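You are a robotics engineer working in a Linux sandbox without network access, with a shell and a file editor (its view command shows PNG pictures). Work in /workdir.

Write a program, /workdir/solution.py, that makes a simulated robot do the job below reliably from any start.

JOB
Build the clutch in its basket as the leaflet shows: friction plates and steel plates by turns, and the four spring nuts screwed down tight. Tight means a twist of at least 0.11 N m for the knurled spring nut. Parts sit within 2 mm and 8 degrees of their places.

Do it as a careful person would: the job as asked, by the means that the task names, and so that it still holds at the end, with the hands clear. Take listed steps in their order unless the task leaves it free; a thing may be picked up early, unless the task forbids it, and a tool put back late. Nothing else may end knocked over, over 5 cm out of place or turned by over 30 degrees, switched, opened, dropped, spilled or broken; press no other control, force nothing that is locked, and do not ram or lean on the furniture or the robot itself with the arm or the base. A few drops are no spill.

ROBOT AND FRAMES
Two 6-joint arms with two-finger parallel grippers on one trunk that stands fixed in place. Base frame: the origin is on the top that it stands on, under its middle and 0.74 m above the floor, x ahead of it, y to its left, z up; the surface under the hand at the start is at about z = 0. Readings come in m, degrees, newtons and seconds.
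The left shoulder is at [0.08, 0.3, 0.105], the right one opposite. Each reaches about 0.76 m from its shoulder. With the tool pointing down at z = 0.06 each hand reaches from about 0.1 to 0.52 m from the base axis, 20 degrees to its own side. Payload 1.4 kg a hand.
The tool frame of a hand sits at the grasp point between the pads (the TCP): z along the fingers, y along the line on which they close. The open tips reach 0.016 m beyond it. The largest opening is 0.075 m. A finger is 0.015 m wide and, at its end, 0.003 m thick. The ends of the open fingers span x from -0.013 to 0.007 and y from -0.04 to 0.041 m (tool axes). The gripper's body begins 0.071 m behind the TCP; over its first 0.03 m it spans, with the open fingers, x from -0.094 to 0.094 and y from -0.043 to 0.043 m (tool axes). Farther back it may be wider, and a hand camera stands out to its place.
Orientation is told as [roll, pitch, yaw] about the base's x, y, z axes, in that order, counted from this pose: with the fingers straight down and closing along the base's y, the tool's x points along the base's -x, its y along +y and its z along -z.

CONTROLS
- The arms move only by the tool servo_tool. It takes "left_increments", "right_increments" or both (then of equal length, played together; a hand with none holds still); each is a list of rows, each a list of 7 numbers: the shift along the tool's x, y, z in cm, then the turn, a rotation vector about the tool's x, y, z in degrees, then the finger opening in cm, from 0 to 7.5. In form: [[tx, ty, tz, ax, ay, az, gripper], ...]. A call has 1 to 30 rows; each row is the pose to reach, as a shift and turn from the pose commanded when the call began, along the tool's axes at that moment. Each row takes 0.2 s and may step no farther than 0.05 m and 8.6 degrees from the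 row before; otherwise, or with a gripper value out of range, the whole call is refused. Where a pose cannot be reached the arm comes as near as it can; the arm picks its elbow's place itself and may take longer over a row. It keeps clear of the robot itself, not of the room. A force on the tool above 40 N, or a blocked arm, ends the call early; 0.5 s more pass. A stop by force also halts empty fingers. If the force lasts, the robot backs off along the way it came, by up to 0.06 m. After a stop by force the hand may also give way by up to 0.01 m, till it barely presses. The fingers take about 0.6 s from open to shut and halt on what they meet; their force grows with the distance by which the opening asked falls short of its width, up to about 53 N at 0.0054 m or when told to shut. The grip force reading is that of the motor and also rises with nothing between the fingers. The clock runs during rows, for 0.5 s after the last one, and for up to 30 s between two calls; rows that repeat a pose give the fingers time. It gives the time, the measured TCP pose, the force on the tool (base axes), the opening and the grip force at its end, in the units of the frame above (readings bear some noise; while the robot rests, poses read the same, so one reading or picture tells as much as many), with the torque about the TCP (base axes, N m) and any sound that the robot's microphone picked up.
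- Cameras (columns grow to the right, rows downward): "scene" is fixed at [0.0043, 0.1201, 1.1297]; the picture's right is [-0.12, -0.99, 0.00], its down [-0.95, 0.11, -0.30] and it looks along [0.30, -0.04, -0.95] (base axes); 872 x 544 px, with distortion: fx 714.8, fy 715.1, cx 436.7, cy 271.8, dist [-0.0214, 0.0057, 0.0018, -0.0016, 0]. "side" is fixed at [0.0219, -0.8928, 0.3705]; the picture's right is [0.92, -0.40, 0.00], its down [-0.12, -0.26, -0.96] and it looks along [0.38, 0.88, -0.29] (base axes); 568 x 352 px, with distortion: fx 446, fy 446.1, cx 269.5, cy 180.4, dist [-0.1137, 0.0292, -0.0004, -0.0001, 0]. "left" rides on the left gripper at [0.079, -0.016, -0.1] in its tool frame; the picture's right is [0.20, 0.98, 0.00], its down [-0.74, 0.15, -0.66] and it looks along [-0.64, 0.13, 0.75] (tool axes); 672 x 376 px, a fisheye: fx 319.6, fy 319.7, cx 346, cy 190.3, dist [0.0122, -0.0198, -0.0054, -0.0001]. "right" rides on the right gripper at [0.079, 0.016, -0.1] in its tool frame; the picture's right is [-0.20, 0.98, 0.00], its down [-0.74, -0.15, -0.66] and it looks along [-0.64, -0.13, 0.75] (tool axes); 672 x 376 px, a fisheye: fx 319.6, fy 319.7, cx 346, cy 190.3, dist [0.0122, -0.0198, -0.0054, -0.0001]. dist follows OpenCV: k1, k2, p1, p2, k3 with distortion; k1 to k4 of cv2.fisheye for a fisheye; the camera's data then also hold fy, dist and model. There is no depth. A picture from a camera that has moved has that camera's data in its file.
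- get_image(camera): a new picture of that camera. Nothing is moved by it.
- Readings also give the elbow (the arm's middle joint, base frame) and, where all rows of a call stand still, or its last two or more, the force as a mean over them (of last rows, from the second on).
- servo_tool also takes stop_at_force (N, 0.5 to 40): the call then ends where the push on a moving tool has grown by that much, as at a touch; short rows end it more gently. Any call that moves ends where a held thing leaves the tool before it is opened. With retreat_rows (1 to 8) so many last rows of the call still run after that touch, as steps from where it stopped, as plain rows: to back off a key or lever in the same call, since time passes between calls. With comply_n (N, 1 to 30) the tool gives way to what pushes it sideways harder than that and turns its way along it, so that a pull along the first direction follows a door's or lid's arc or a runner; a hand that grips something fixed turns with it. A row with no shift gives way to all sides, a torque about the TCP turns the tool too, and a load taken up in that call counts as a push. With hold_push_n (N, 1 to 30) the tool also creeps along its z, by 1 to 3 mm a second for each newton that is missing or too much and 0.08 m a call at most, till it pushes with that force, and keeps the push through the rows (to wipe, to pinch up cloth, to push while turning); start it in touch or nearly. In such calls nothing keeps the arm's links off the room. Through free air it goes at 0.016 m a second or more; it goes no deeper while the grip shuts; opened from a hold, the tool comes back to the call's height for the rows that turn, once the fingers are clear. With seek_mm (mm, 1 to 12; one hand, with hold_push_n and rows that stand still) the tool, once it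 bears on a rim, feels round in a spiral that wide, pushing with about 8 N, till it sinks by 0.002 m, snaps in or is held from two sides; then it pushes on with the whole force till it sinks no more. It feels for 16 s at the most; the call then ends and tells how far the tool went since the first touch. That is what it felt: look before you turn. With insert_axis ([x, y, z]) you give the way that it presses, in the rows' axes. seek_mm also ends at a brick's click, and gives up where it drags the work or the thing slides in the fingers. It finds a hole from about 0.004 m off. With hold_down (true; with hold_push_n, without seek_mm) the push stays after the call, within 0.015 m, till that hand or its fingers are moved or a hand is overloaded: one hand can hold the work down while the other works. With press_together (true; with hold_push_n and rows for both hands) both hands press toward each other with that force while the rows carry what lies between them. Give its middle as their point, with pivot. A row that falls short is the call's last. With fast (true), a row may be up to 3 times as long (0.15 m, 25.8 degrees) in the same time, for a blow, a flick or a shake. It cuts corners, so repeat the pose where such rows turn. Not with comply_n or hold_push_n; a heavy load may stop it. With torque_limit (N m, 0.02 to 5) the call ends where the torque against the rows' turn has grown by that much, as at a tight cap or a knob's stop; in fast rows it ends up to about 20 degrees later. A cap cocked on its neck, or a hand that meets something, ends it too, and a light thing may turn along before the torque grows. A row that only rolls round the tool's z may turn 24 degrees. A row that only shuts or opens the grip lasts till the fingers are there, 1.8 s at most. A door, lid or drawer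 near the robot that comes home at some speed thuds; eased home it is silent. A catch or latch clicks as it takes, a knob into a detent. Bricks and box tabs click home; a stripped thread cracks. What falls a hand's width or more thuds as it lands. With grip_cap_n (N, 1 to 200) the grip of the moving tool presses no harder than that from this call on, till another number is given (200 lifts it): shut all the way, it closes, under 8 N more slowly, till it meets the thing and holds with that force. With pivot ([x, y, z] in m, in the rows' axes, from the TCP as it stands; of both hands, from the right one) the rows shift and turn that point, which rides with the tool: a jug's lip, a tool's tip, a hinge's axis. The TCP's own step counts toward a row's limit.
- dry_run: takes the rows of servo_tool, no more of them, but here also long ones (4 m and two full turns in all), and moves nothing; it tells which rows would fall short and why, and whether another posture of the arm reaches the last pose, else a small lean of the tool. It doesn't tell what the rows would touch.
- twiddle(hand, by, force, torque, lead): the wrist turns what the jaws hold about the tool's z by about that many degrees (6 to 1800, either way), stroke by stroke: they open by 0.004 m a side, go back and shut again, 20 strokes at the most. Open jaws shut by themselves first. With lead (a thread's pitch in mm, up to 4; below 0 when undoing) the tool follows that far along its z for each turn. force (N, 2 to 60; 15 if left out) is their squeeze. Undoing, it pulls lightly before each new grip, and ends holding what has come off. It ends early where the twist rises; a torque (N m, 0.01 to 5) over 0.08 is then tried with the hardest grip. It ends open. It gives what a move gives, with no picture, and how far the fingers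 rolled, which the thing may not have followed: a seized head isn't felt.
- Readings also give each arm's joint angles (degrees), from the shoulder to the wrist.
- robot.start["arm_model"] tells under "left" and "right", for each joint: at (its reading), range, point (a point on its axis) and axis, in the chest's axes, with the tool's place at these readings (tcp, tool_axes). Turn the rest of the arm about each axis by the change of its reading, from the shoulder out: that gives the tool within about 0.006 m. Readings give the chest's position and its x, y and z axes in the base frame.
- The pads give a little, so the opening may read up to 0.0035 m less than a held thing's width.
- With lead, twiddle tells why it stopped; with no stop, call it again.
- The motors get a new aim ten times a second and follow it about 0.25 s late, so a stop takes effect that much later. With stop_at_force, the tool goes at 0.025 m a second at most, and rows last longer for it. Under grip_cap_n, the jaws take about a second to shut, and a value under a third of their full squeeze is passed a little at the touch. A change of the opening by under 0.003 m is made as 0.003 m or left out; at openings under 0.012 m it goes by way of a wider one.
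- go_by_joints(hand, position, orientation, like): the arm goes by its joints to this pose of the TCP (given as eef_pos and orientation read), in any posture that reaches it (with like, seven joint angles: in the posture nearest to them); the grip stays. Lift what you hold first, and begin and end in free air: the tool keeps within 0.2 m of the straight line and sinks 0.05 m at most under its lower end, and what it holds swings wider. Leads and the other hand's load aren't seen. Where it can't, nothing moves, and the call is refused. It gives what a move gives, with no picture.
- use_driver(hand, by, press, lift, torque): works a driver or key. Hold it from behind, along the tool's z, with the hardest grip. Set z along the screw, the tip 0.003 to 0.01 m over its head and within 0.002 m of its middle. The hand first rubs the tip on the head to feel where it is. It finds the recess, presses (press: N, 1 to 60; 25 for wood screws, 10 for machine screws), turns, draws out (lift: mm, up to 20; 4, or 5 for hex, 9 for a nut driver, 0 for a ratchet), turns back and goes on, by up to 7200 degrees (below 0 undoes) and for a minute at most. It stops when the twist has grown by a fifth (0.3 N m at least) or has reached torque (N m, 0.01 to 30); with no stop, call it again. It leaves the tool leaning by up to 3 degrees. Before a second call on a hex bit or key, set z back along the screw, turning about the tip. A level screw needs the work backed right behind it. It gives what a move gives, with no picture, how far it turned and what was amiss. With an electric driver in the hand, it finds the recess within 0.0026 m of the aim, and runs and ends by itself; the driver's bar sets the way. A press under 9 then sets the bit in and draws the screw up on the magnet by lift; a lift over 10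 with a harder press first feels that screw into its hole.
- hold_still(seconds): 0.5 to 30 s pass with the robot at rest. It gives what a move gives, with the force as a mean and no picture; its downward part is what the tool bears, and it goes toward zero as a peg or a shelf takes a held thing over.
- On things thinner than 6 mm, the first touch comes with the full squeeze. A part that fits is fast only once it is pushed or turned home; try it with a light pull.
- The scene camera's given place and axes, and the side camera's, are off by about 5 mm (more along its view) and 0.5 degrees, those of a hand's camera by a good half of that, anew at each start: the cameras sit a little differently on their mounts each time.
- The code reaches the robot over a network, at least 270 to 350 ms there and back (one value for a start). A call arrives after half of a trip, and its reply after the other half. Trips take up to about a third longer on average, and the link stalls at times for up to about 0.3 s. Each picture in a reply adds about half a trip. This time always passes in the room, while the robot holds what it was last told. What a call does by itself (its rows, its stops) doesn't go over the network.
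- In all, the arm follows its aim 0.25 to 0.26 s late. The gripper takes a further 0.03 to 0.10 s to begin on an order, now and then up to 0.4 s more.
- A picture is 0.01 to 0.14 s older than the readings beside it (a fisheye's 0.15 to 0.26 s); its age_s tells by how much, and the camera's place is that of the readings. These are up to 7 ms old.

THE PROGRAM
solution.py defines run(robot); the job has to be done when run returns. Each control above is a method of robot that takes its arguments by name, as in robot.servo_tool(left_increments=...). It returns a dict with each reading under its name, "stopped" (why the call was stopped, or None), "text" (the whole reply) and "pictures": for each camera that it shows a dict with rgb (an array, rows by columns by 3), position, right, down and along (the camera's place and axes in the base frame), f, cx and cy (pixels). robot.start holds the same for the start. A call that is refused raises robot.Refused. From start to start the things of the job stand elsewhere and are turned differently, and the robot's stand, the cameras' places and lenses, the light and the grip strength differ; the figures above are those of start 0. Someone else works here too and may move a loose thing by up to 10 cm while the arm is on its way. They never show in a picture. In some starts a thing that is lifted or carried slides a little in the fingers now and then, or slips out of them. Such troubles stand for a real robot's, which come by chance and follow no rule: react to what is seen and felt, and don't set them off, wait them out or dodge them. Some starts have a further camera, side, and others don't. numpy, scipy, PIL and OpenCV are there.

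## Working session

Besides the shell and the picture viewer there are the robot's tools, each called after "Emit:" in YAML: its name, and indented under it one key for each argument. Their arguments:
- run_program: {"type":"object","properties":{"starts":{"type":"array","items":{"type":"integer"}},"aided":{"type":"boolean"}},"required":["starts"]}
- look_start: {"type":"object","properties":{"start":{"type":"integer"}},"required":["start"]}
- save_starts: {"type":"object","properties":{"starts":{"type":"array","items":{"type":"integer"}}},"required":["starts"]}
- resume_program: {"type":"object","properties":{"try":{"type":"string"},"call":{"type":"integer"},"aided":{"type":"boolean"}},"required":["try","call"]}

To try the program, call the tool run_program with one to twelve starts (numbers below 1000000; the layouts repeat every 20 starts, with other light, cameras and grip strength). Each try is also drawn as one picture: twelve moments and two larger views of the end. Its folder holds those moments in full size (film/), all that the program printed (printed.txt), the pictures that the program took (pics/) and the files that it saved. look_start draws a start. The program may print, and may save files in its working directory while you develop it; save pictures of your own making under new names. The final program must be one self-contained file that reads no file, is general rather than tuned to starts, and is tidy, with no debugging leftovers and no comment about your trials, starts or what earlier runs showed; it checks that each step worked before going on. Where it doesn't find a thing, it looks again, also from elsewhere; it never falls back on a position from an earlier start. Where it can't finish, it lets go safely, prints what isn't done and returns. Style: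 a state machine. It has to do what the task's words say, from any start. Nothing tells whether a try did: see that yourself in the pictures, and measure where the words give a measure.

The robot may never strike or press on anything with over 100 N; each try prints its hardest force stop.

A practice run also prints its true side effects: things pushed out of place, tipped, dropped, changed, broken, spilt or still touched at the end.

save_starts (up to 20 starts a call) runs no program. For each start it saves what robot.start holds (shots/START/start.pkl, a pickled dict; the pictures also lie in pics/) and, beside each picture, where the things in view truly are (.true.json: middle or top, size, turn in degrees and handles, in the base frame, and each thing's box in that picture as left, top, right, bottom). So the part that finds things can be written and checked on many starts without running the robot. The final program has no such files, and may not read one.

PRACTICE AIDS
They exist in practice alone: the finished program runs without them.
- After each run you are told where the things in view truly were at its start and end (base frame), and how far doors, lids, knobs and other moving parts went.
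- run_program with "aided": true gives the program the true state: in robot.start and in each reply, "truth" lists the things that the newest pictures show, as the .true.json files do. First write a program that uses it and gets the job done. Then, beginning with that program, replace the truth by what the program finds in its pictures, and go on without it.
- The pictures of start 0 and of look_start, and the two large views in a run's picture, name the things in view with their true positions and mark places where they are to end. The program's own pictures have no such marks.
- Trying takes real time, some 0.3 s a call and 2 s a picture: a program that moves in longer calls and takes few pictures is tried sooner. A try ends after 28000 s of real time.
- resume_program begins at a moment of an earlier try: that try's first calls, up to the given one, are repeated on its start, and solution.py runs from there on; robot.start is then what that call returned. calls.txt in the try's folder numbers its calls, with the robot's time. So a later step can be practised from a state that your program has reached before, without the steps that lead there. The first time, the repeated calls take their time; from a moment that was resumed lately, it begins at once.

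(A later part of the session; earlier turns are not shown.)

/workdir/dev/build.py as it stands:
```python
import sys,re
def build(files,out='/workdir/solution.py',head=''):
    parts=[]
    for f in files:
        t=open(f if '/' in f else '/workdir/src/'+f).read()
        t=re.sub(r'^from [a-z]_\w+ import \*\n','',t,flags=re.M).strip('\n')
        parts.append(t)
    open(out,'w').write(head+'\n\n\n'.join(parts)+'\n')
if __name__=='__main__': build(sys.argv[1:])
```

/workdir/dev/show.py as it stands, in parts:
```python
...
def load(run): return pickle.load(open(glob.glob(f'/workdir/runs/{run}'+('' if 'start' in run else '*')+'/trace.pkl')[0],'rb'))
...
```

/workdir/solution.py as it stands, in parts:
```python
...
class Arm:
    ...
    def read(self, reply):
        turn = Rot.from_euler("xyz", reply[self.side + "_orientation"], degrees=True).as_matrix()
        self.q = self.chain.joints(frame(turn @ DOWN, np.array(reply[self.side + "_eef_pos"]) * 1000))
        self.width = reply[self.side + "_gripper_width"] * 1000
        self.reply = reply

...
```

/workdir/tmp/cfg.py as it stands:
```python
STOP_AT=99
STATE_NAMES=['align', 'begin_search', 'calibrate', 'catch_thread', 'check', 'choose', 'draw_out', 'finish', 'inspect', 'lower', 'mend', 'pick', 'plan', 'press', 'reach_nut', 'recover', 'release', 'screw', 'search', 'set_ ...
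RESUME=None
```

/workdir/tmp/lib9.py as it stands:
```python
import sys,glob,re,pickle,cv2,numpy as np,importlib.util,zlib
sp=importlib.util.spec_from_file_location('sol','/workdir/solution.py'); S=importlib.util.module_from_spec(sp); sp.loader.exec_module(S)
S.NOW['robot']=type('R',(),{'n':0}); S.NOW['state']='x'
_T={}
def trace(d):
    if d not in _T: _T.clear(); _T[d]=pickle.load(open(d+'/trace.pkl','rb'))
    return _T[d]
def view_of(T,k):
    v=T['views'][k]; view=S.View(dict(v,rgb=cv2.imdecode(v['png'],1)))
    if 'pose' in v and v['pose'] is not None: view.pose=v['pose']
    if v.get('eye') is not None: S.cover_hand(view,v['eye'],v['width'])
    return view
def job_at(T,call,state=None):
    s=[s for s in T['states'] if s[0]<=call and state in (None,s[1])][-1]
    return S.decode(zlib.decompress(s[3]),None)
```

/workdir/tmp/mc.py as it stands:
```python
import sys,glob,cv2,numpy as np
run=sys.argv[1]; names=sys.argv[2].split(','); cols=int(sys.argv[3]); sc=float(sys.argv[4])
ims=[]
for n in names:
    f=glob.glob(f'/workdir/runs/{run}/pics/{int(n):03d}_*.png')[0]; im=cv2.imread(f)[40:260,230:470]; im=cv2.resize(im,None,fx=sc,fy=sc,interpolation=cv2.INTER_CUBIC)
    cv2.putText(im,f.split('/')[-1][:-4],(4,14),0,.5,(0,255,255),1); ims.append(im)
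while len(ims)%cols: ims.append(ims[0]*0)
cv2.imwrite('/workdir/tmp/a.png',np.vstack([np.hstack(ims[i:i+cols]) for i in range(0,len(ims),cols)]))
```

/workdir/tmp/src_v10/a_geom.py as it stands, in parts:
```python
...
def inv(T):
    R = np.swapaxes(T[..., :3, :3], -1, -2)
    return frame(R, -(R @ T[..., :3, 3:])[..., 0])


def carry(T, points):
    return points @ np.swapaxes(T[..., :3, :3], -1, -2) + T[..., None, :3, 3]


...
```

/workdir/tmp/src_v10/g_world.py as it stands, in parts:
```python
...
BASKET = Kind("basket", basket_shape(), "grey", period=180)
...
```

View /workdir/tmp/a.png

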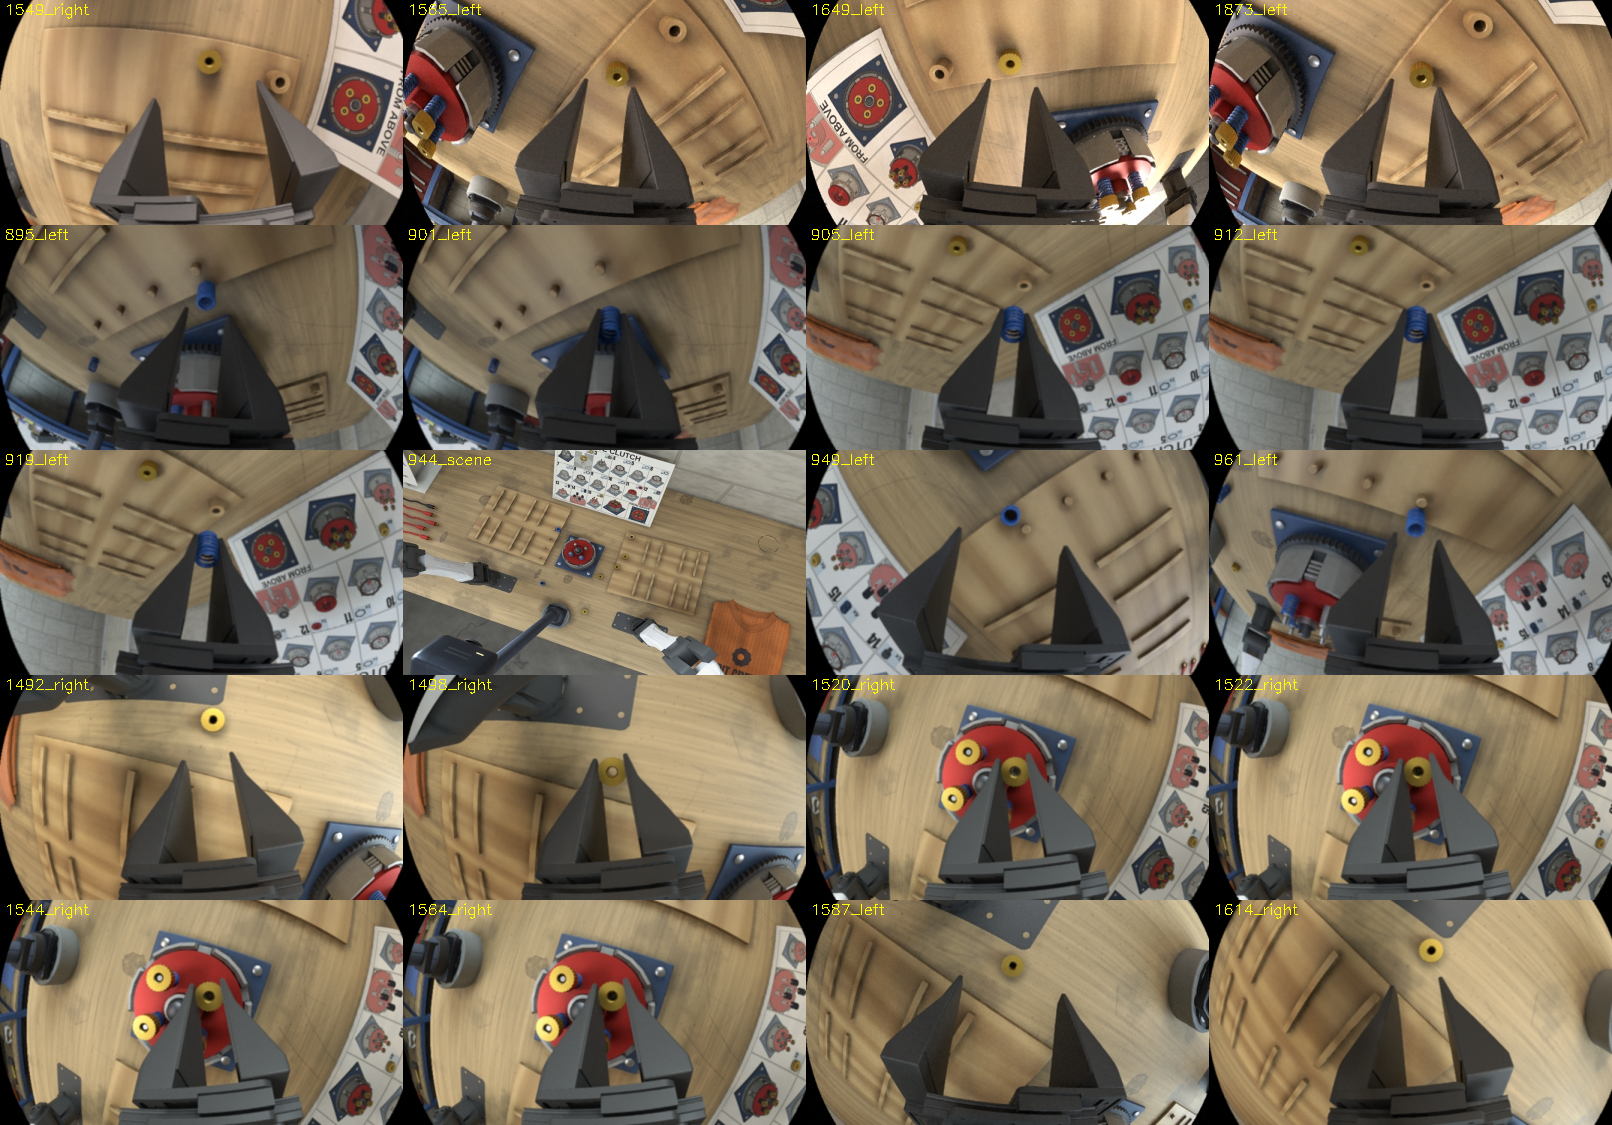

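```bash
cd /workdir; python3 dev/mk.py >/dev/null; cat > tmp/al.py <<'EOF'
from lib9 import *
R=[]
for d in sorted(glob.glob('/workdir/runs/03[89]_start*')+glob.glob('/workdir/runs/040_start*')):
    T=trace(d); St=T['states']; seen=set()
    for f in T['fits']:
        v=T['views'][f[0]]
        if f[1]==S.BASKET.name and v['state']=='align':
            s=[s for s in St if s[0]<v['call']][-1]
            p=S.carry(S.inv(v['pose']),(f[4][:3,3]+[0,0,35])[None])[0]
            R.append((np.degrees(np.arctan2(-p[1],p[2])),f[3],s[2],d[-8:]))
A=np.array([r[:3] for r in R]); print(len(A))
for lo in range(-20,70,5):
    m=(A[:,0]>=lo)&(A[:,0]<lo+5)
    if m.any(): print(lo,m.sum(),'score',np.percentile(A[m,1],[0,10,50]).round(2),'steps',sorted(set(A[m,2].astype(int).tolist())))
import json
for run,b,ns in (('051_start334',(265,13),('905_left','971_left','975_left')),('049_start321',(305,-37),('988_left','994_left','1012_left'))):
    for n in ns:
        j=json.load(open(f'/workdir/runs/{run}/pics/{n}.json')); d=np.array([*b,35])-1000*np.array(j['position'])
        print(run,n,np.degrees(np.arctan2(-d@j['down'],d@j['along'])).round())
EOF
cd tmp; python3 al.py; cd ..; grep -n "UNSTIRRED\|^LOOSE" src/*.py | head -3; grep -n "def scan" -A22 src/*.py; sed -n 880,925p runs/051_start334/calls.txt | tr '\n' ';'
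```

```text
1250
-5 1 score [0.7 0.7 0.7] steps [12]
0 28 score [0.6 0.6 0.7] steps [1, 12]
5 86 score [0.5 0.6 0.7] steps [1, 3, 4, 5, 6, 7, 9, 20]
10 355 score [0.6 0.6 0.7] steps [1, 2, 3, 4, 5, 6, 7, 8, 9, 11, 12, 13, 14, 17, 18, 19, 20]
15 374 score [0.5 0.7 0.7] steps [1, 2, 3, 4, 5, 6, 7, 8, 9, 11, 12, 13, 14, 15, 16, 17, 18, 19, 20]
20 202 score [0.6 0.7 0.7] steps [1, 2, 3, 4, 5, 6, 7, 8, 9, 10, 11, 12, 14, 15, 16, 17, 18, 19, 20]
25 140 score [0.6 0.6 0.7] steps [1, 2, 10, 11, 13, 14, 15, 16, 17, 18, 19, 20]
30 29 score [0.6 0.6 0.7] steps [10, 12, 15, 16, 20]
35 32 score [0.5 0.6 0.6] steps [12, 15, 16]
40 3 score [0.6 0.6 0.6] steps [12]
051_start334 905_left 74.0
051_start334 971_left -6.0
051_start334 975_left 30.0
049_start321 988_left 54.0
049_start321 994_left 32.0
049_start321 1012_left 37.0
src/f_calib.py:8:LOOSE = np.r_[[10.0] * 3, [0.1] * 3]
src/i_close.py:7:UNSTIRRED = [3, 3, 0.3, 0.02, 0.02, 0.01]  # how far a small part that has been measured may stray in a further fit
src/l_job.py:359:        found = measure_large(part.kind, [part.pose], hand.snap(), 6, self.screens(), UNSTIRRED)
src/c_view.py:180:def scan(shape, guesses, view, radius, step, others=(), keep=3):
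src/c_view.py-181-    """Slides each guessed pose about on the level, and gives the best matches."""
src/c_view.py-182-    ticks = np.arange(-radius, radius + 0.01, step)
src/c_view.py-183-    shifts = np.stack(np.meshgrid(ticks, ticks, 0), -1).reshape(-1, 3)
src/c_view.py-184-    ranked = []
src/c_view.py-185-    for T in guesses:
src/c_view.py-186-        points, tangents = view.outline(shape, T, others)
src/c_view.py-187-        if len(points) >= 8:
src/c_view.py-188-            thin = max(1, len(points) // 120)
src/c_view.py-189-            normals = view.normals(T, points[::thin], tangents[::thin])[1]
src/c_view.py-190-            scores = view.agreement(view.pixels(carry(T, points[::thin]) + shifts[:, None]), normals)
src/c_view.py-191-            ranked.append((scores.max(), shifted(T, shifts[scores.argmax()])))
src/c_view.py-192-    return [T for _, T in sorted(ranked, key=lambda item: -item[0])[:keep]]
880 1763.0 s servo_tool;881 1764.0 s go_by_joints;882 1764.6 s dry_run;883 1771.5 s servo_tool;884 1774.6 s servo_tool;885 1775.0 s get_image;886 1775.9 s dry_run;887 1776.6 s dry_run;888 1783.4 s servo_tool;889 1784.7 s servo_tool;890 1785.0 s get_image;891 1785.8 s dry_run;892 1786.4 s dry_run;893 1791.4 s servo_tool;894 1791.8 s get_image;895 1795.3 s dry_run;896 1795.7 s dry_run;897 1796.1 s dry_run;898 1796.5 s dry_run;899 1796.9 s dry_run;900 1797.4 s dry_run;901 1800.1 s servo_tool;902 1800.4 s get_image;903 1803.0 s servo_tool;904 1805.7 s servo_tool;905 1807.3 s servo_tool;906 1809.7 s servo_tool;907 1811.5 s servo_tool;908 1813.8 s servo_tool;909 1815.4 s servo_tool;910 1817.3 s servo_tool;911 1820.1 s servo_tool;912 1820.5 s get_image;913 1821.2 s dry_run;914 1824.6 s servo_tool;915 1826.8 s servo_tool;916 1827.1 s get_image;917 1831.0 s servo_tool;918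 1832.7 s servo_tool;919 1835.2 s servo_tool;920 1835.7 s get_image;921 1838.5 s servo_tool;922 1840.9 s servo_tool;923 1841.2 s get_image;924 1844.7 s servo_tool;925 1847.8 s servo_tool;
```

```bash
cd /workdir; cat > tmp/e.py <<'EOF'
import json,numpy as np
np.set_printoptions(suppress=True,precision=2)
for run,ns in (('051_start334',('895_left','901_left','905_left','912_left','919_left','961_left','971_left','975_left')),('049_start321',('976_left','984_left','988_left','994_left','1012_left','1047_left','1051_left')),('051_start326',('1565_left','1649_left','1873_left'))):
    for n in ns:
        j=json.load(open(f'/workdir/runs/{run}/pics/{n}.json')); C=np.array([j['right'],j['down'],j['along']]).T
        M=np.array([[.2,.98,0],[-.74,.15,-.66],[-.64,.13,.75]]).T; R=C@np.linalg.inv(M); p=np.array(j['position'])*1000-R@[79,-16,-100]
        print(run,n,'tcp',p.round(),'up in tool',R[2],'pitch %.0f'%np.degrees(np.arctan2(R[2,0],-R[2,2])),'x',R[:,0])
EOF
python3 tmp/e.py; rm -f tmp/a.png; python3 tmp/mc.py 051_start334 887,895,901,905,971,975 6 1.1; grep -n "def study_load" -A9 src/l_job.py
```

```text
051_start334 895_left tcp [341. 137.  64.] up in tool [-0.21 -0.03 -0.98] pitch -12 x [ 0.62  0.76 -0.21]
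051_start334 901_left tcp [337. 135.  60.] up in tool [-0.2  -0.02 -0.98] pitch -12 x [ 0.62  0.76 -0.2 ]
051_start334 905_left tcp [ 361. -102.  127.] up in tool [-0.32  0.02 -0.94] pitch -19 x [-0.49  0.81 -0.32]
051_start334 912_left tcp [ 362. -103.  125.] up in tool [-0.33  0.02 -0.94] pitch -19 x [-0.49  0.81 -0.33]
051_start334 919_left tcp [ 364. -103.  123.] up in tool [-0.33  0.02 -0.94] pitch -19 x [-0.48  0.81 -0.33]
051_start334 961_left tcp [342. 143.  65.] up in tool [-0.17 -0.05 -0.98] pitch -10 x [-0.21  0.96 -0.17]
051_start334 971_left tcp [343. 137.  58.] up in tool [-0.16 -0.05 -0.99] pitch -9 x [-0.21  0.97 -0.16]
051_start334 975_left tcp [285.   2. 136.] up in tool [-0.21 -0.04 -0.98] pitch -12 x [-0.5   0.84 -0.21]
049_start321 976_left tcp [322.  71.  58.] up in tool [-0.38  0.02 -0.92] pitch -23 x [ 0.21  0.9  -0.38]
049_start321 984_left tcp [320.  60.  54.] up in tool [-0.39  0.01 -0.92] pitch -23 x [ 0.2   0.9  -0.39]
049_start321 988_left tcp [ 354. -109.  139.] up in tool [-0.37  0.   -0.93] pitch -22 x [-0.4   0.84 -0.37]
049_start321 994_left tcp [320. -64. 131.] up in tool [-0.21 -0.03 -0.98] pitch -12 x [-0.43  0.88 -0.21]
049_start321 1012_left tcp [323. -64. 132.] up in tool [-0.41 -0.01 -0.91] pitch -24 x [-0.45  0.8  -0.41]
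049_start321 1047_left tcp [319.  60.  57.] up in tool [-0.39  0.01 -0.92] pitch -23 x [ 0.2   0.9  -0.39]
049_start321 1051_left tcp [ 358. -111.  138.] up in tool [-0.37  0.   -0.93] pitch -22 x [-0.4   0.84 -0.37]
051_start326 1565_left tcp [407. -47.  76.] up in tool [ 0.01  0.1  -1.  ] pitch 1 x [0.88 0.48 0.01]
051_start326 1649_left tcp [409. -47.  77.] up in tool [ 0.06 -0.1  -1.  ] pitch 3 x [-0.35 -0.94  0.06]
051_start326 1873_left tcp [405. -51.  68.] up in tool [ 0.01  0.1  -1.  ] pitch 1 x [0.91 0.43 0.01]
421:    def study_load(self):
422-        """Sees how a small part sits in the fingers while there is plain wood behind it."""
423-        self.mind_load()
424-        if self.part.kind in SMALL:
425-            self.measure_load(self.hand.snap())
426-            self.grasped = self.hand.held
427-        return self.align if self.final else self.set_aside
428-
429-    def put_down(self, pose):
430-        hand, part = self.hand, self.part
```

View /workdir/tmp/a.png

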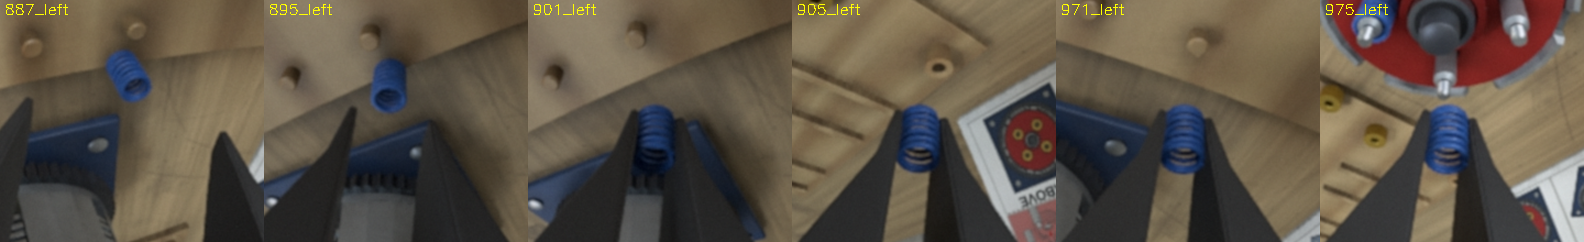

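```bash
cd /workdir; sed -n 100,180p src/c_view.py; cat src/a_geom.py | sed -n 1,90p; cat src/d_kin.py; sed -n 838,880p runs/051_start334/calls.txt | tr '\n' ';'
```

```text
    def outline(self, shape, T, others=()):
        """The shape's edge points that this picture shows, with their tangents."""
        eye = carry(inv(T), self.pose[None, :3, 3])[0]
        points, tangents = shape.edges(eye)
        keep = norm(np.cross(tangents, unit(eye - points))) > 0.3
        keep[keep] = ~shape.hides(points[keep], eye)
        keep[keep] = self.shows(carry(T, points[keep]), others)
        return points[keep], tangents[keep]

    def normals(self, T, points, tangents):
        """Pixels of edge points, the edge's normal there, and its shift per twist of the shape."""
        near = self.pixels(carry(T, points + 0.01 * np.r_[[0 * X], np.eye(3)][:, None]))
        slope = np.moveaxis(near[1:] - near[0], 0, 1) / 0.01
        normals = unit((tangents[:, None] @ slope)[:, 0, ::-1] * [-1, 1])
        shift = (slope @ normals[..., None])[..., 0]
        return near[0], normals, np.c_[shift, np.cross(points, shift)]

    def nearest_edges(self, pixels, normals, reach):
        """The distance along each normal to the best edge within reach, and its strength."""
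        steps = np.arange(-np.ceil(reach) - 2, np.ceil(reach) + 2.1, 0.5)
        profile = 0
        for aside in (-1, 0, 1):
            at = (pixels + aside * normals[:, ::-1] * [1, -1])[:, None] + normals[:, None] * steps[:, None]
            profile = profile + cv2.remap(self.tone, at.astype(np.float32), None, cv2.INTER_CUBIC,
                                          borderMode=cv2.BORDER_REPLICATE) / 3
        slope = norm(profile[:, 2:] - profile[:, :-2])
        before, here, after = slope[:, :-2], slope[:, 1:-1], slope[:, 2:]
        offset = steps[2:-2] + 0.25 * (before - after) / np.minimum(before - 2 * here + after, -1e-6)
        peak = (here >= before) & (here > after) & (np.abs(offset) <= reach)
        offset, strength = offset * peak, here ** 2 / (here ** 2 + 100) * peak
        best = np.arange(len(pixels)), (strength * np.exp(-(offset / reach) ** 2)).argmax(1)
        return offset[best], strength[best]

    def agreement(self, pixels, normals):
        """How well the picture has edges with these normals at these pixels, on average."""
        if self.directions is None:
            smooth = cv2.GaussianBlur(self.tone, (0, 0), 0.8)
            gx, gy = cv2.Sobel(smooth, cv2.CV_32F, 1, 0) / 8, cv2.Sobel(smooth, cv2.CV_32F, 0, 1) / 8
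            xx, xy, yy = (gx * gx).sum(2), (gx * gy).sum(2), (gy * gy).sum(2)
            maps = np.array([cv2.GaussianBlur(((xx * c * c + 2 * xy * c * s + yy * s * s) / (xx + yy + 25)) ** 2, (0, 0), 1.2)
                             for c, s in around(1, 0, 16)[:8].astype(np.float32)])
            self.directions = (maps - maps.mean(0)) * self.free
        bins = np.round(np.arctan2(normals[:, 1], normals[:, 0]) / (np.pi / 8)).astype(int) % 8
        column, row = np.moveaxis(np.clip(pixels.round().astype(int), 0, self.size - 1), -1, 0)
        return self.directions[bins, row, column].mean(-1)

    def likeness(self, shape, T, others=()):
        """How well the picture's edges agree with a shape at this pose."""
        points, tangents = self.outline(shape, T, others)
        return self.agreement(*self.normals(T, points, tangents)[:2]) if len(points) >= 8 else 0.0


class Fit:
    def __init__(self, pose, score=0.0, information=None, count=0):
        self.pose, self.score, self.information, self.count = pose, score, information, count


def fit(shape, T, views, spread, reaches=(6, 4, 3, 2, 2, 1.5, 1.5), others=()):
    """Draws a shape onto the edges of the pictures; spread: how far it may stray, as a twist."""
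    start, prior = T, np.diag(np.asarray(spread, float) ** -2)
    for step, reach in enumerate(reaches):
        if step % 3 == 0:
            seen = [(view, *view.outline(shape, T, others)) for view in views]
            seen = [item for item in seen if len(item[1]) >= 8]
        if not seen:
            return Fit(T)
        found = []
        for view, points, tangents in seen:
            pixels, normals, slope = view.normals(T, points, tangents)
            found.append((slope, *view.nearest_edges(pixels, normals, reach)))
        slope, offset, strength = map(np.concatenate, zip(*found))
        strayed, change = to_twist(inv(start) @ T), np.zeros(6)
        for _ in range(4):
            weighed = slope.T * strength / (1 + ((offset - slope @ change) / (0.3 * reach)) ** 2)
            change = np.linalg.solve(weighed @ slope + prior, weighed @ offset - prior @ strayed)
        T = T @ from_twist(change)
    score = np.mean(strength * np.exp(-(offset - slope @ change) ** 2 / 0.8))
    return Fit(T, score, weighed @ slope, len(offset))


def scan(shape, guesses, view, radius, step, others=(), keep=3):
import re

import cv2
import numpy as np
from scipy.spatial.transform import Rotation as Rot

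DEG = np.pi / 180
X, Y, Z = np.eye(3)
DOWN = np.diag([-1.0, 1.0, -1.0])  # the tool's axes with the fingers straight down


class Trouble(Exception):
    """A step did not go as it should."""


# ---------------------------------------------------------------- geometry
# Lengths are in mm, angles in radians, poses are 4 x 4 matrices or stacks of them.

def frame(R=np.eye(3), p=(0, 0, 0)):
    R, p = np.asarray(R, float), np.asarray(p, float)
    T = np.zeros(np.broadcast_shapes(R.shape[:-2], p.shape[:-1]) + (4, 4))
    T[..., :3, :3], T[..., :3, 3], T[..., 3, 3] = R, p, 1
    return T


def rotation(vector):
    vector = np.asarray(vector, float)
    return Rot.from_rotvec(vector.reshape(-1, 3)).as_matrix().reshape(vector.shape + (3,))


def about(axis, angle):
    return rotation(np.asarray(angle, float)[..., None] * axis)


def level(x=0.0, y=0.0, z=0.0, yaw=0.0):
    return frame(about(Z, yaw), np.stack(np.broadcast_arrays(x, y, z), -1))


def inv(T):
    R = np.swapaxes(T[..., :3, :3], -1, -2)
    return frame(R, -(R @ T[..., :3, 3:])[..., 0])


def carry(T, points):
    return points @ np.swapaxes(T[..., :3, :3], -1, -2) + T[..., None, :3, 3]


def from_twist(d):
    return frame(rotation(d[..., 3:]), d[..., :3])


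def to_twist(T):
    turn = Rot.from_matrix(T[..., :3, :3].reshape(-1, 3, 3)).as_rotvec()
    return np.concatenate([T[..., :3, 3], turn.reshape(T.shape[:-2] + (3,))], -1)


def shifted(T, by):
    return frame(p=by) @ T


def between(A, B, share):
    """Poses on the straight way from A to B."""
    return A @ from_twist(np.asarray(share, float)[..., None] * to_twist(inv(A) @ B))


def norm(v):
    return np.linalg.norm(v, axis=-1)


def unit(v):
    return v / (norm(v)[..., None] + 1e-12)


def wrap(angle, period=2 * np.pi):
    return (angle + period / 2) % period - period / 2


def yaw_of(T):
    return np.arctan2(T[..., 1, 0] - T[..., 0, 1], T[..., 0, 0] + T[..., 1, 1])


def tilt_of(T):
    return np.arccos(np.clip(T[..., 2, 2], -1, 1))


def tipped(axis):
    """The shortest rotation that takes z to this axis."""
    normal = np.cross(Z, axis)
    normal = np.where(norm(normal)[..., None] < 1e-9, X, unit(normal))
    return rotation(normal * np.arccos(np.clip(unit(axis)[..., 2:], -1, 1)))
from a_geom import *


# ---------------------------------------------------------------- kinematics

class Chain:
    """One arm's joints: turn of the base, three pitches, the wrist's swing and its roll."""

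    def __init__(self, model, chest):
        used = [0, 1, 3, 4, 5, 6]
        points = (np.array(model["point"])[used] + chest) * 1000
        axes = unit(np.array(model["axis"])[used])
        tool = frame(Rot.from_matrix(np.array(model["tool_axes"]).T).as_matrix(),
                     (np.array(model["tcp"]) + chest) * 1000)
        wrist = points[5] + axes[5] * ((points[4] - points[5]) @ axes[5])
        self.base = np.r_[points[0, :2], points[1, 2]]
        self.shoulder = norm(points[1] - self.base)
        self.links = norm(np.diff([*points[1:4], wrist], axis=0))
        self.hand = (tool[:3, 3] - wrist) @ tool[:3, :3]
        q = self.joints(tool)
        sign = np.sign((self.pose(q, axes=True)[2] * axes).sum(1))
        spans = (np.array(model["range"]) - np.array(model["at"])[:, None])[used] * DEG
        self.low, self.high = np.sort(q[:, None] + sign[:, None] * spans).T

    def pose(self, q, axes=False):
        """The tool's pose; with axes, also a point on each joint's axis and its direction."""
        turn = about(Z, q[..., 0])
        pitch = np.cumsum(q[..., 1:4], -1)
        links = self.links[:, None] * np.stack([np.cos(pitch), 0 * pitch, -np.sin(pitch)], -1)
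        plane = np.concatenate([0 * links[..., :1, :], np.cumsum(links, -2)], -2) + self.shoulder * X
        points = plane @ np.swapaxes(turn, -1, -2) + self.base
        fore = turn @ about(Y, pitch[..., 2] - np.pi / 2)
        R = fore @ about(X, q[..., 4]) @ about(Z, q[..., 5]) @ DOWN
        T = frame(R, points[..., 3, :] + R @ self.hand)
        if not axes:
            return T
        points = points[..., [0, 0, 1, 2, 3, 3], :]
        points[..., 0, :] = self.base
        side = turn[..., 1]
        return T, points, np.stack([turn[..., 2], side, side, side, fore[..., 0], -R[..., 2]], -2)

    def joints(self, T):
        """Joint angles for a pose, elbow up; out of reach, the arm comes out straight."""
        wrist = T[..., :3, 3] - T[..., :3, :3] @ self.hand - self.base
        turn = np.arctan2(wrist[..., 1], wrist[..., 0])
        M = about(Z, -turn) @ T[..., :3, :3] @ DOWN
        pitch = np.arctan2(M[..., 0, 2], M[..., 2, 2]) + np.pi / 2
        upper, lower, last = self.links
        out = norm(wrist[..., :2]) - self.shoulder - last * np.cos(pitch)
        drop = -wrist[..., 2] - last * np.sin(pitch)
        elbow = np.arccos(np.clip((out ** 2 + drop ** 2 - upper ** 2 - lower ** 2) / (2 * upper * lower), -1, 1))
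        lift = np.arctan2(drop, out) - np.arctan2(lower * np.sin(elbow), upper + lower * np.cos(elbow))
        return np.stack([turn, lift, elbow, pitch - lift - elbow, -np.arcsin(np.clip(M[..., 1, 2], -1, 1)),
                         np.arctan2(M[..., 1, 0], M[..., 1, 1])], -1)

    def weight(self, q):
        """The rough torque that the arm's own weight puts on each joint, N m."""
        T, points, axes = self.pose(q, axes=True)
        ends = np.concatenate([points[..., 1:5, :], T[..., None, :3, 3]], -2)
        middles = (ends[..., 1:, :] + ends[..., :-1, :]) / 2
        borne = np.triu(np.ones((4, 4)))[[0, 0, 1, 2, 3, 3]] * [1.5, 1.0, 0.5, 0.9]
        moment = borne @ middles - borne.sum(1)[:, None] * points
        return (np.cross(moment, -9.8e-3 * Z) * axes).sum(-1)

    def margin(self, q):
        return np.minimum(q - self.low, self.high - q).min(-1)
838 1671.0 s servo_tool;839 1673.6 s servo_tool;840 1675.1 s servo_tool;841 1677.0 s servo_tool;842 1679.9 s servo_tool;843 1680.3 s get_image;844 1681.2 s dry_run;845 1682.8 s servo_tool;846 1689.3 s servo_tool;847 1689.8 s get_image;848 1690.6 s dry_run;849 1696.0 s servo_tool;850 1696.3 s get_image;851 1697.2 s dry_run;852 1698.9 s servo_tool;853 1705.5 s servo_tool;854 1705.8 s get_image;855 1706.6 s dry_run;856 1712.0 s servo_tool;857 1712.4 s get_image;858 1713.1 s dry_run;859 1714.8 s servo_tool;860 1721.3 s servo_tool;861 1721.8 s get_image;862 1722.6 s dry_run;863 1727.6 s servo_tool;864 1729.9 s servo_tool;865 1733.1 s servo_tool;866 1736.0 s servo_tool;867 1736.4 s dry_run;868 1738.1 s servo_tool;869 1739.8 s servo_tool;870 1741.9 s servo_tool;871 1744.9 s servo_tool;872 1747.3 s servo_tool;873 1747.8 s dry_run;874 1749.6 s servo_tool;875 1751.2 s servo_tool;876 1753.4 s servo_tool;877 1755.7 s servo_tool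;878 1758.0 s servo_tool;879 1760.3 s servo_tool;880 1763.0 s servo_tool;
```

```bash
cd /workdir && cp tmp/final_v10.py solution.py && cmp solution.py tmp/final_v10.py && echo same && rm -rf __pycache__ && wc -l solution.py && python3 -c "import ast;ast.parse(open('solution.py').read());print('ok')" && grep -nE "open\(|pickle|truth|np\.load|imread|imwrite|\.save\(|import " solution.py
```

```text
same
2608 solution.py
ok
15:import re
17:import cv2
18:import numpy as np
19:from scipy.spatial.transform import Rotation as Rot
```

```bash
cd /workdir && grep -nEi "#.*(start [0-9]|trial|earlier run|try [0-9]|debug|run 0|todo)" solution.py; sed -n 1,60p solution.py; ls; ls runs 2>/dev/null | tail -5
```

```text
"""Builds the clutch in its basket, in the leaflet's order: spacer, hub, four friction plates and three steel
plates by turns, pressure plate, bearing, pin, four springs, and four nuts screwed down to a torque.

The scene camera finds the things, and the hands' cameras measure them by fitting models of their edges.
Job is the state machine. After set_out and calibrate, each part goes through

    survey -> choose -> inspect -> plan -> pick -> study_load -> align -> lower -> release -> check

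and a nut also through catch_thread, reach_nut and screw. A part that is not found leads to search, one that
has slipped out of the fingers to track, one that lies badly to draw_out, set_aside or turn_over, one that does
not sit right to mend or press, and any other trouble to recover.
The job ends in finish, with a last look, or in give_up when one part has had too many setbacks.
"""

import re

import cv2
import numpy as np
from scipy.spatial.transform import Rotation as Rot

DEG = np.pi / 180
X, Y, Z = np.eye(3)
DOWN = np.diag([-1.0, 1.0, -1.0])  # the tool's axes with the fingers straight down


class Trouble(Exception):
    """A step did not go as it should."""


# ---------------------------------------------------------------- geometry
# Lengths are in mm, angles in radians, poses are 4 x 4 matrices or stacks of them.

def frame(R=np.eye(3), p=(0, 0, 0)):
    R, p = np.asarray(R, float), np.asarray(p, float)
    T = np.zeros(np.broadcast_shapes(R.shape[:-2], p.shape[:-1]) + (4, 4))
    T[..., :3, :3], T[..., :3, 3], T[..., 3, 3] = R, p, 1
    return T


def rotation(vector):
    vector = np.asarray(vector, float)
    return Rot.from_rotvec(vector.reshape(-1, 3)).as_matrix().reshape(vector.shape + (3,))


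def about(axis, angle):
    return rotation(np.asarray(angle, float)[..., None] * axis)


def level(x=0.0, y=0.0, z=0.0, yaw=0.0):
    return frame(about(Z, yaw), np.stack(np.broadcast_arrays(x, y, z), -1))


def inv(T):
    R = np.swapaxes(T[..., :3, :3], -1, -2)
    return frame(R, -(R @ T[..., :3, 3:])[..., 0])


def carry(T, points):
    return points @ np.swapaxes(T[..., :3, :3], -1, -2) + T[..., None, :3, 3]

dev
pics
runs
shots
solution.py
src
start0
tmp
051_start331
051_start333
051_start334
051_start335
051_start336
```

```bash
cd /workdir && for d in runs/050_* runs/051_*; do echo "== $d"; grep -iE "slip|trouble|not done|force|blocked|side effect|done" $d/printed.txt | sort | uniq -c | sort -rn | head -6 | cut -c1-170; done; cmp solution.py tmp/final_v10.py && echo restored
```

```text
== runs/050_start341
== runs/050_start342
== runs/051_start324
== runs/051_start325
== runs/051_start326
== runs/051_start327
== runs/051_start328
== runs/051_start329
== runs/051_start330
== runs/051_start331
      5 recover: the right arm stopped short: out of reach or blocked
      1 pick: the right arm stopped short: out of reach or blocked
== runs/051_start333
      1 pick: the right arm stopped short: out of reach or blocked
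== runs/051_start334
      2 recover: the left arm stopped short: out of reach or blocked
      1 recover: the left arm stopped short: stopped in row 7 (left hand): the force on the tool passed its limit at 40 N (the readings are from after the stop); the comm
== runs/051_start335
      2 pick: the right arm stopped short: out of reach or blocked
== runs/051_start336
restored
```

```bash
cd /workdir && for d in runs/050_* runs/051_*; do echo "== $d"; sort $d/printed.txt | uniq -c | sort -rn | head -8 | cut -c1-200; done
```

```text
== runs/050_start341
      1 The clutch is built and its four nuts are tight.
== runs/050_start342
      1 inspect: no bearing at [477. -26.  14.]
      1 The clutch is built and its four nuts are tight.
== runs/051_start324
      1 align: the spring could not be lined up
      1 The clutch is built and its four nuts are tight.
== runs/051_start325
      1 lower: the bearing does not go in
      1 The clutch is built and its four nuts are tight.
== runs/051_start326
     11 pick: the nut is not where it was
      1 inspect: no bearing at [468.  36.  14.]
      1 The clutch is built and its four nuts are tight.
== runs/051_start327
      1 The clutch is built and its four nuts are tight.
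== runs/051_start328
      1 The clutch is built and its four nuts are tight.
== runs/051_start329
      1 pick: the left arm stopped short: stopped in row 8 (left hand): the held thing left the tool; the commanded pose is now the measured one
      1 The clutch is built and its four nuts are tight.
== runs/051_start330
      1 align: the right arm stopped short: stopped in row 11 (right hand): the held thing left the tool; the commanded pose is now the measured one
      1 The clutch is built and its four nuts are tight.
== runs/051_start331
      5 recover: the right arm stopped short: out of reach or blocked
      4 catch_thread: the nut is not on its stud
      1 pick: the right arm stopped short: out of reach or blocked
      1 The clutch is built and its four nuts are tight.
== runs/051_start333
      1 pick: the right arm stopped short: out of reach or blocked
      1 The clutch is built and its four nuts are tight.
== runs/051_start334
      3 screw: the nut is not on its stud
      3 align: the basket is not to be made out
      2 recover: the left arm stopped short: out of reach or blocked
      1 recover: the left arm stopped short: stopped in row 7 (left hand): the force on the tool passed its limit at 40 N (the readings are from after the stop); the commanded pose is now the measured
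      1 The clutch is built and its four nuts are tight.
== runs/051_start335
      2 pick: the right arm stopped short: out of reach or blocked
      1 The clutch is built and its four nuts are tight.
== runs/051_start336
      1 screw: the nut is not on its stud
      1 The clutch is built and its four nuts are tight.
```

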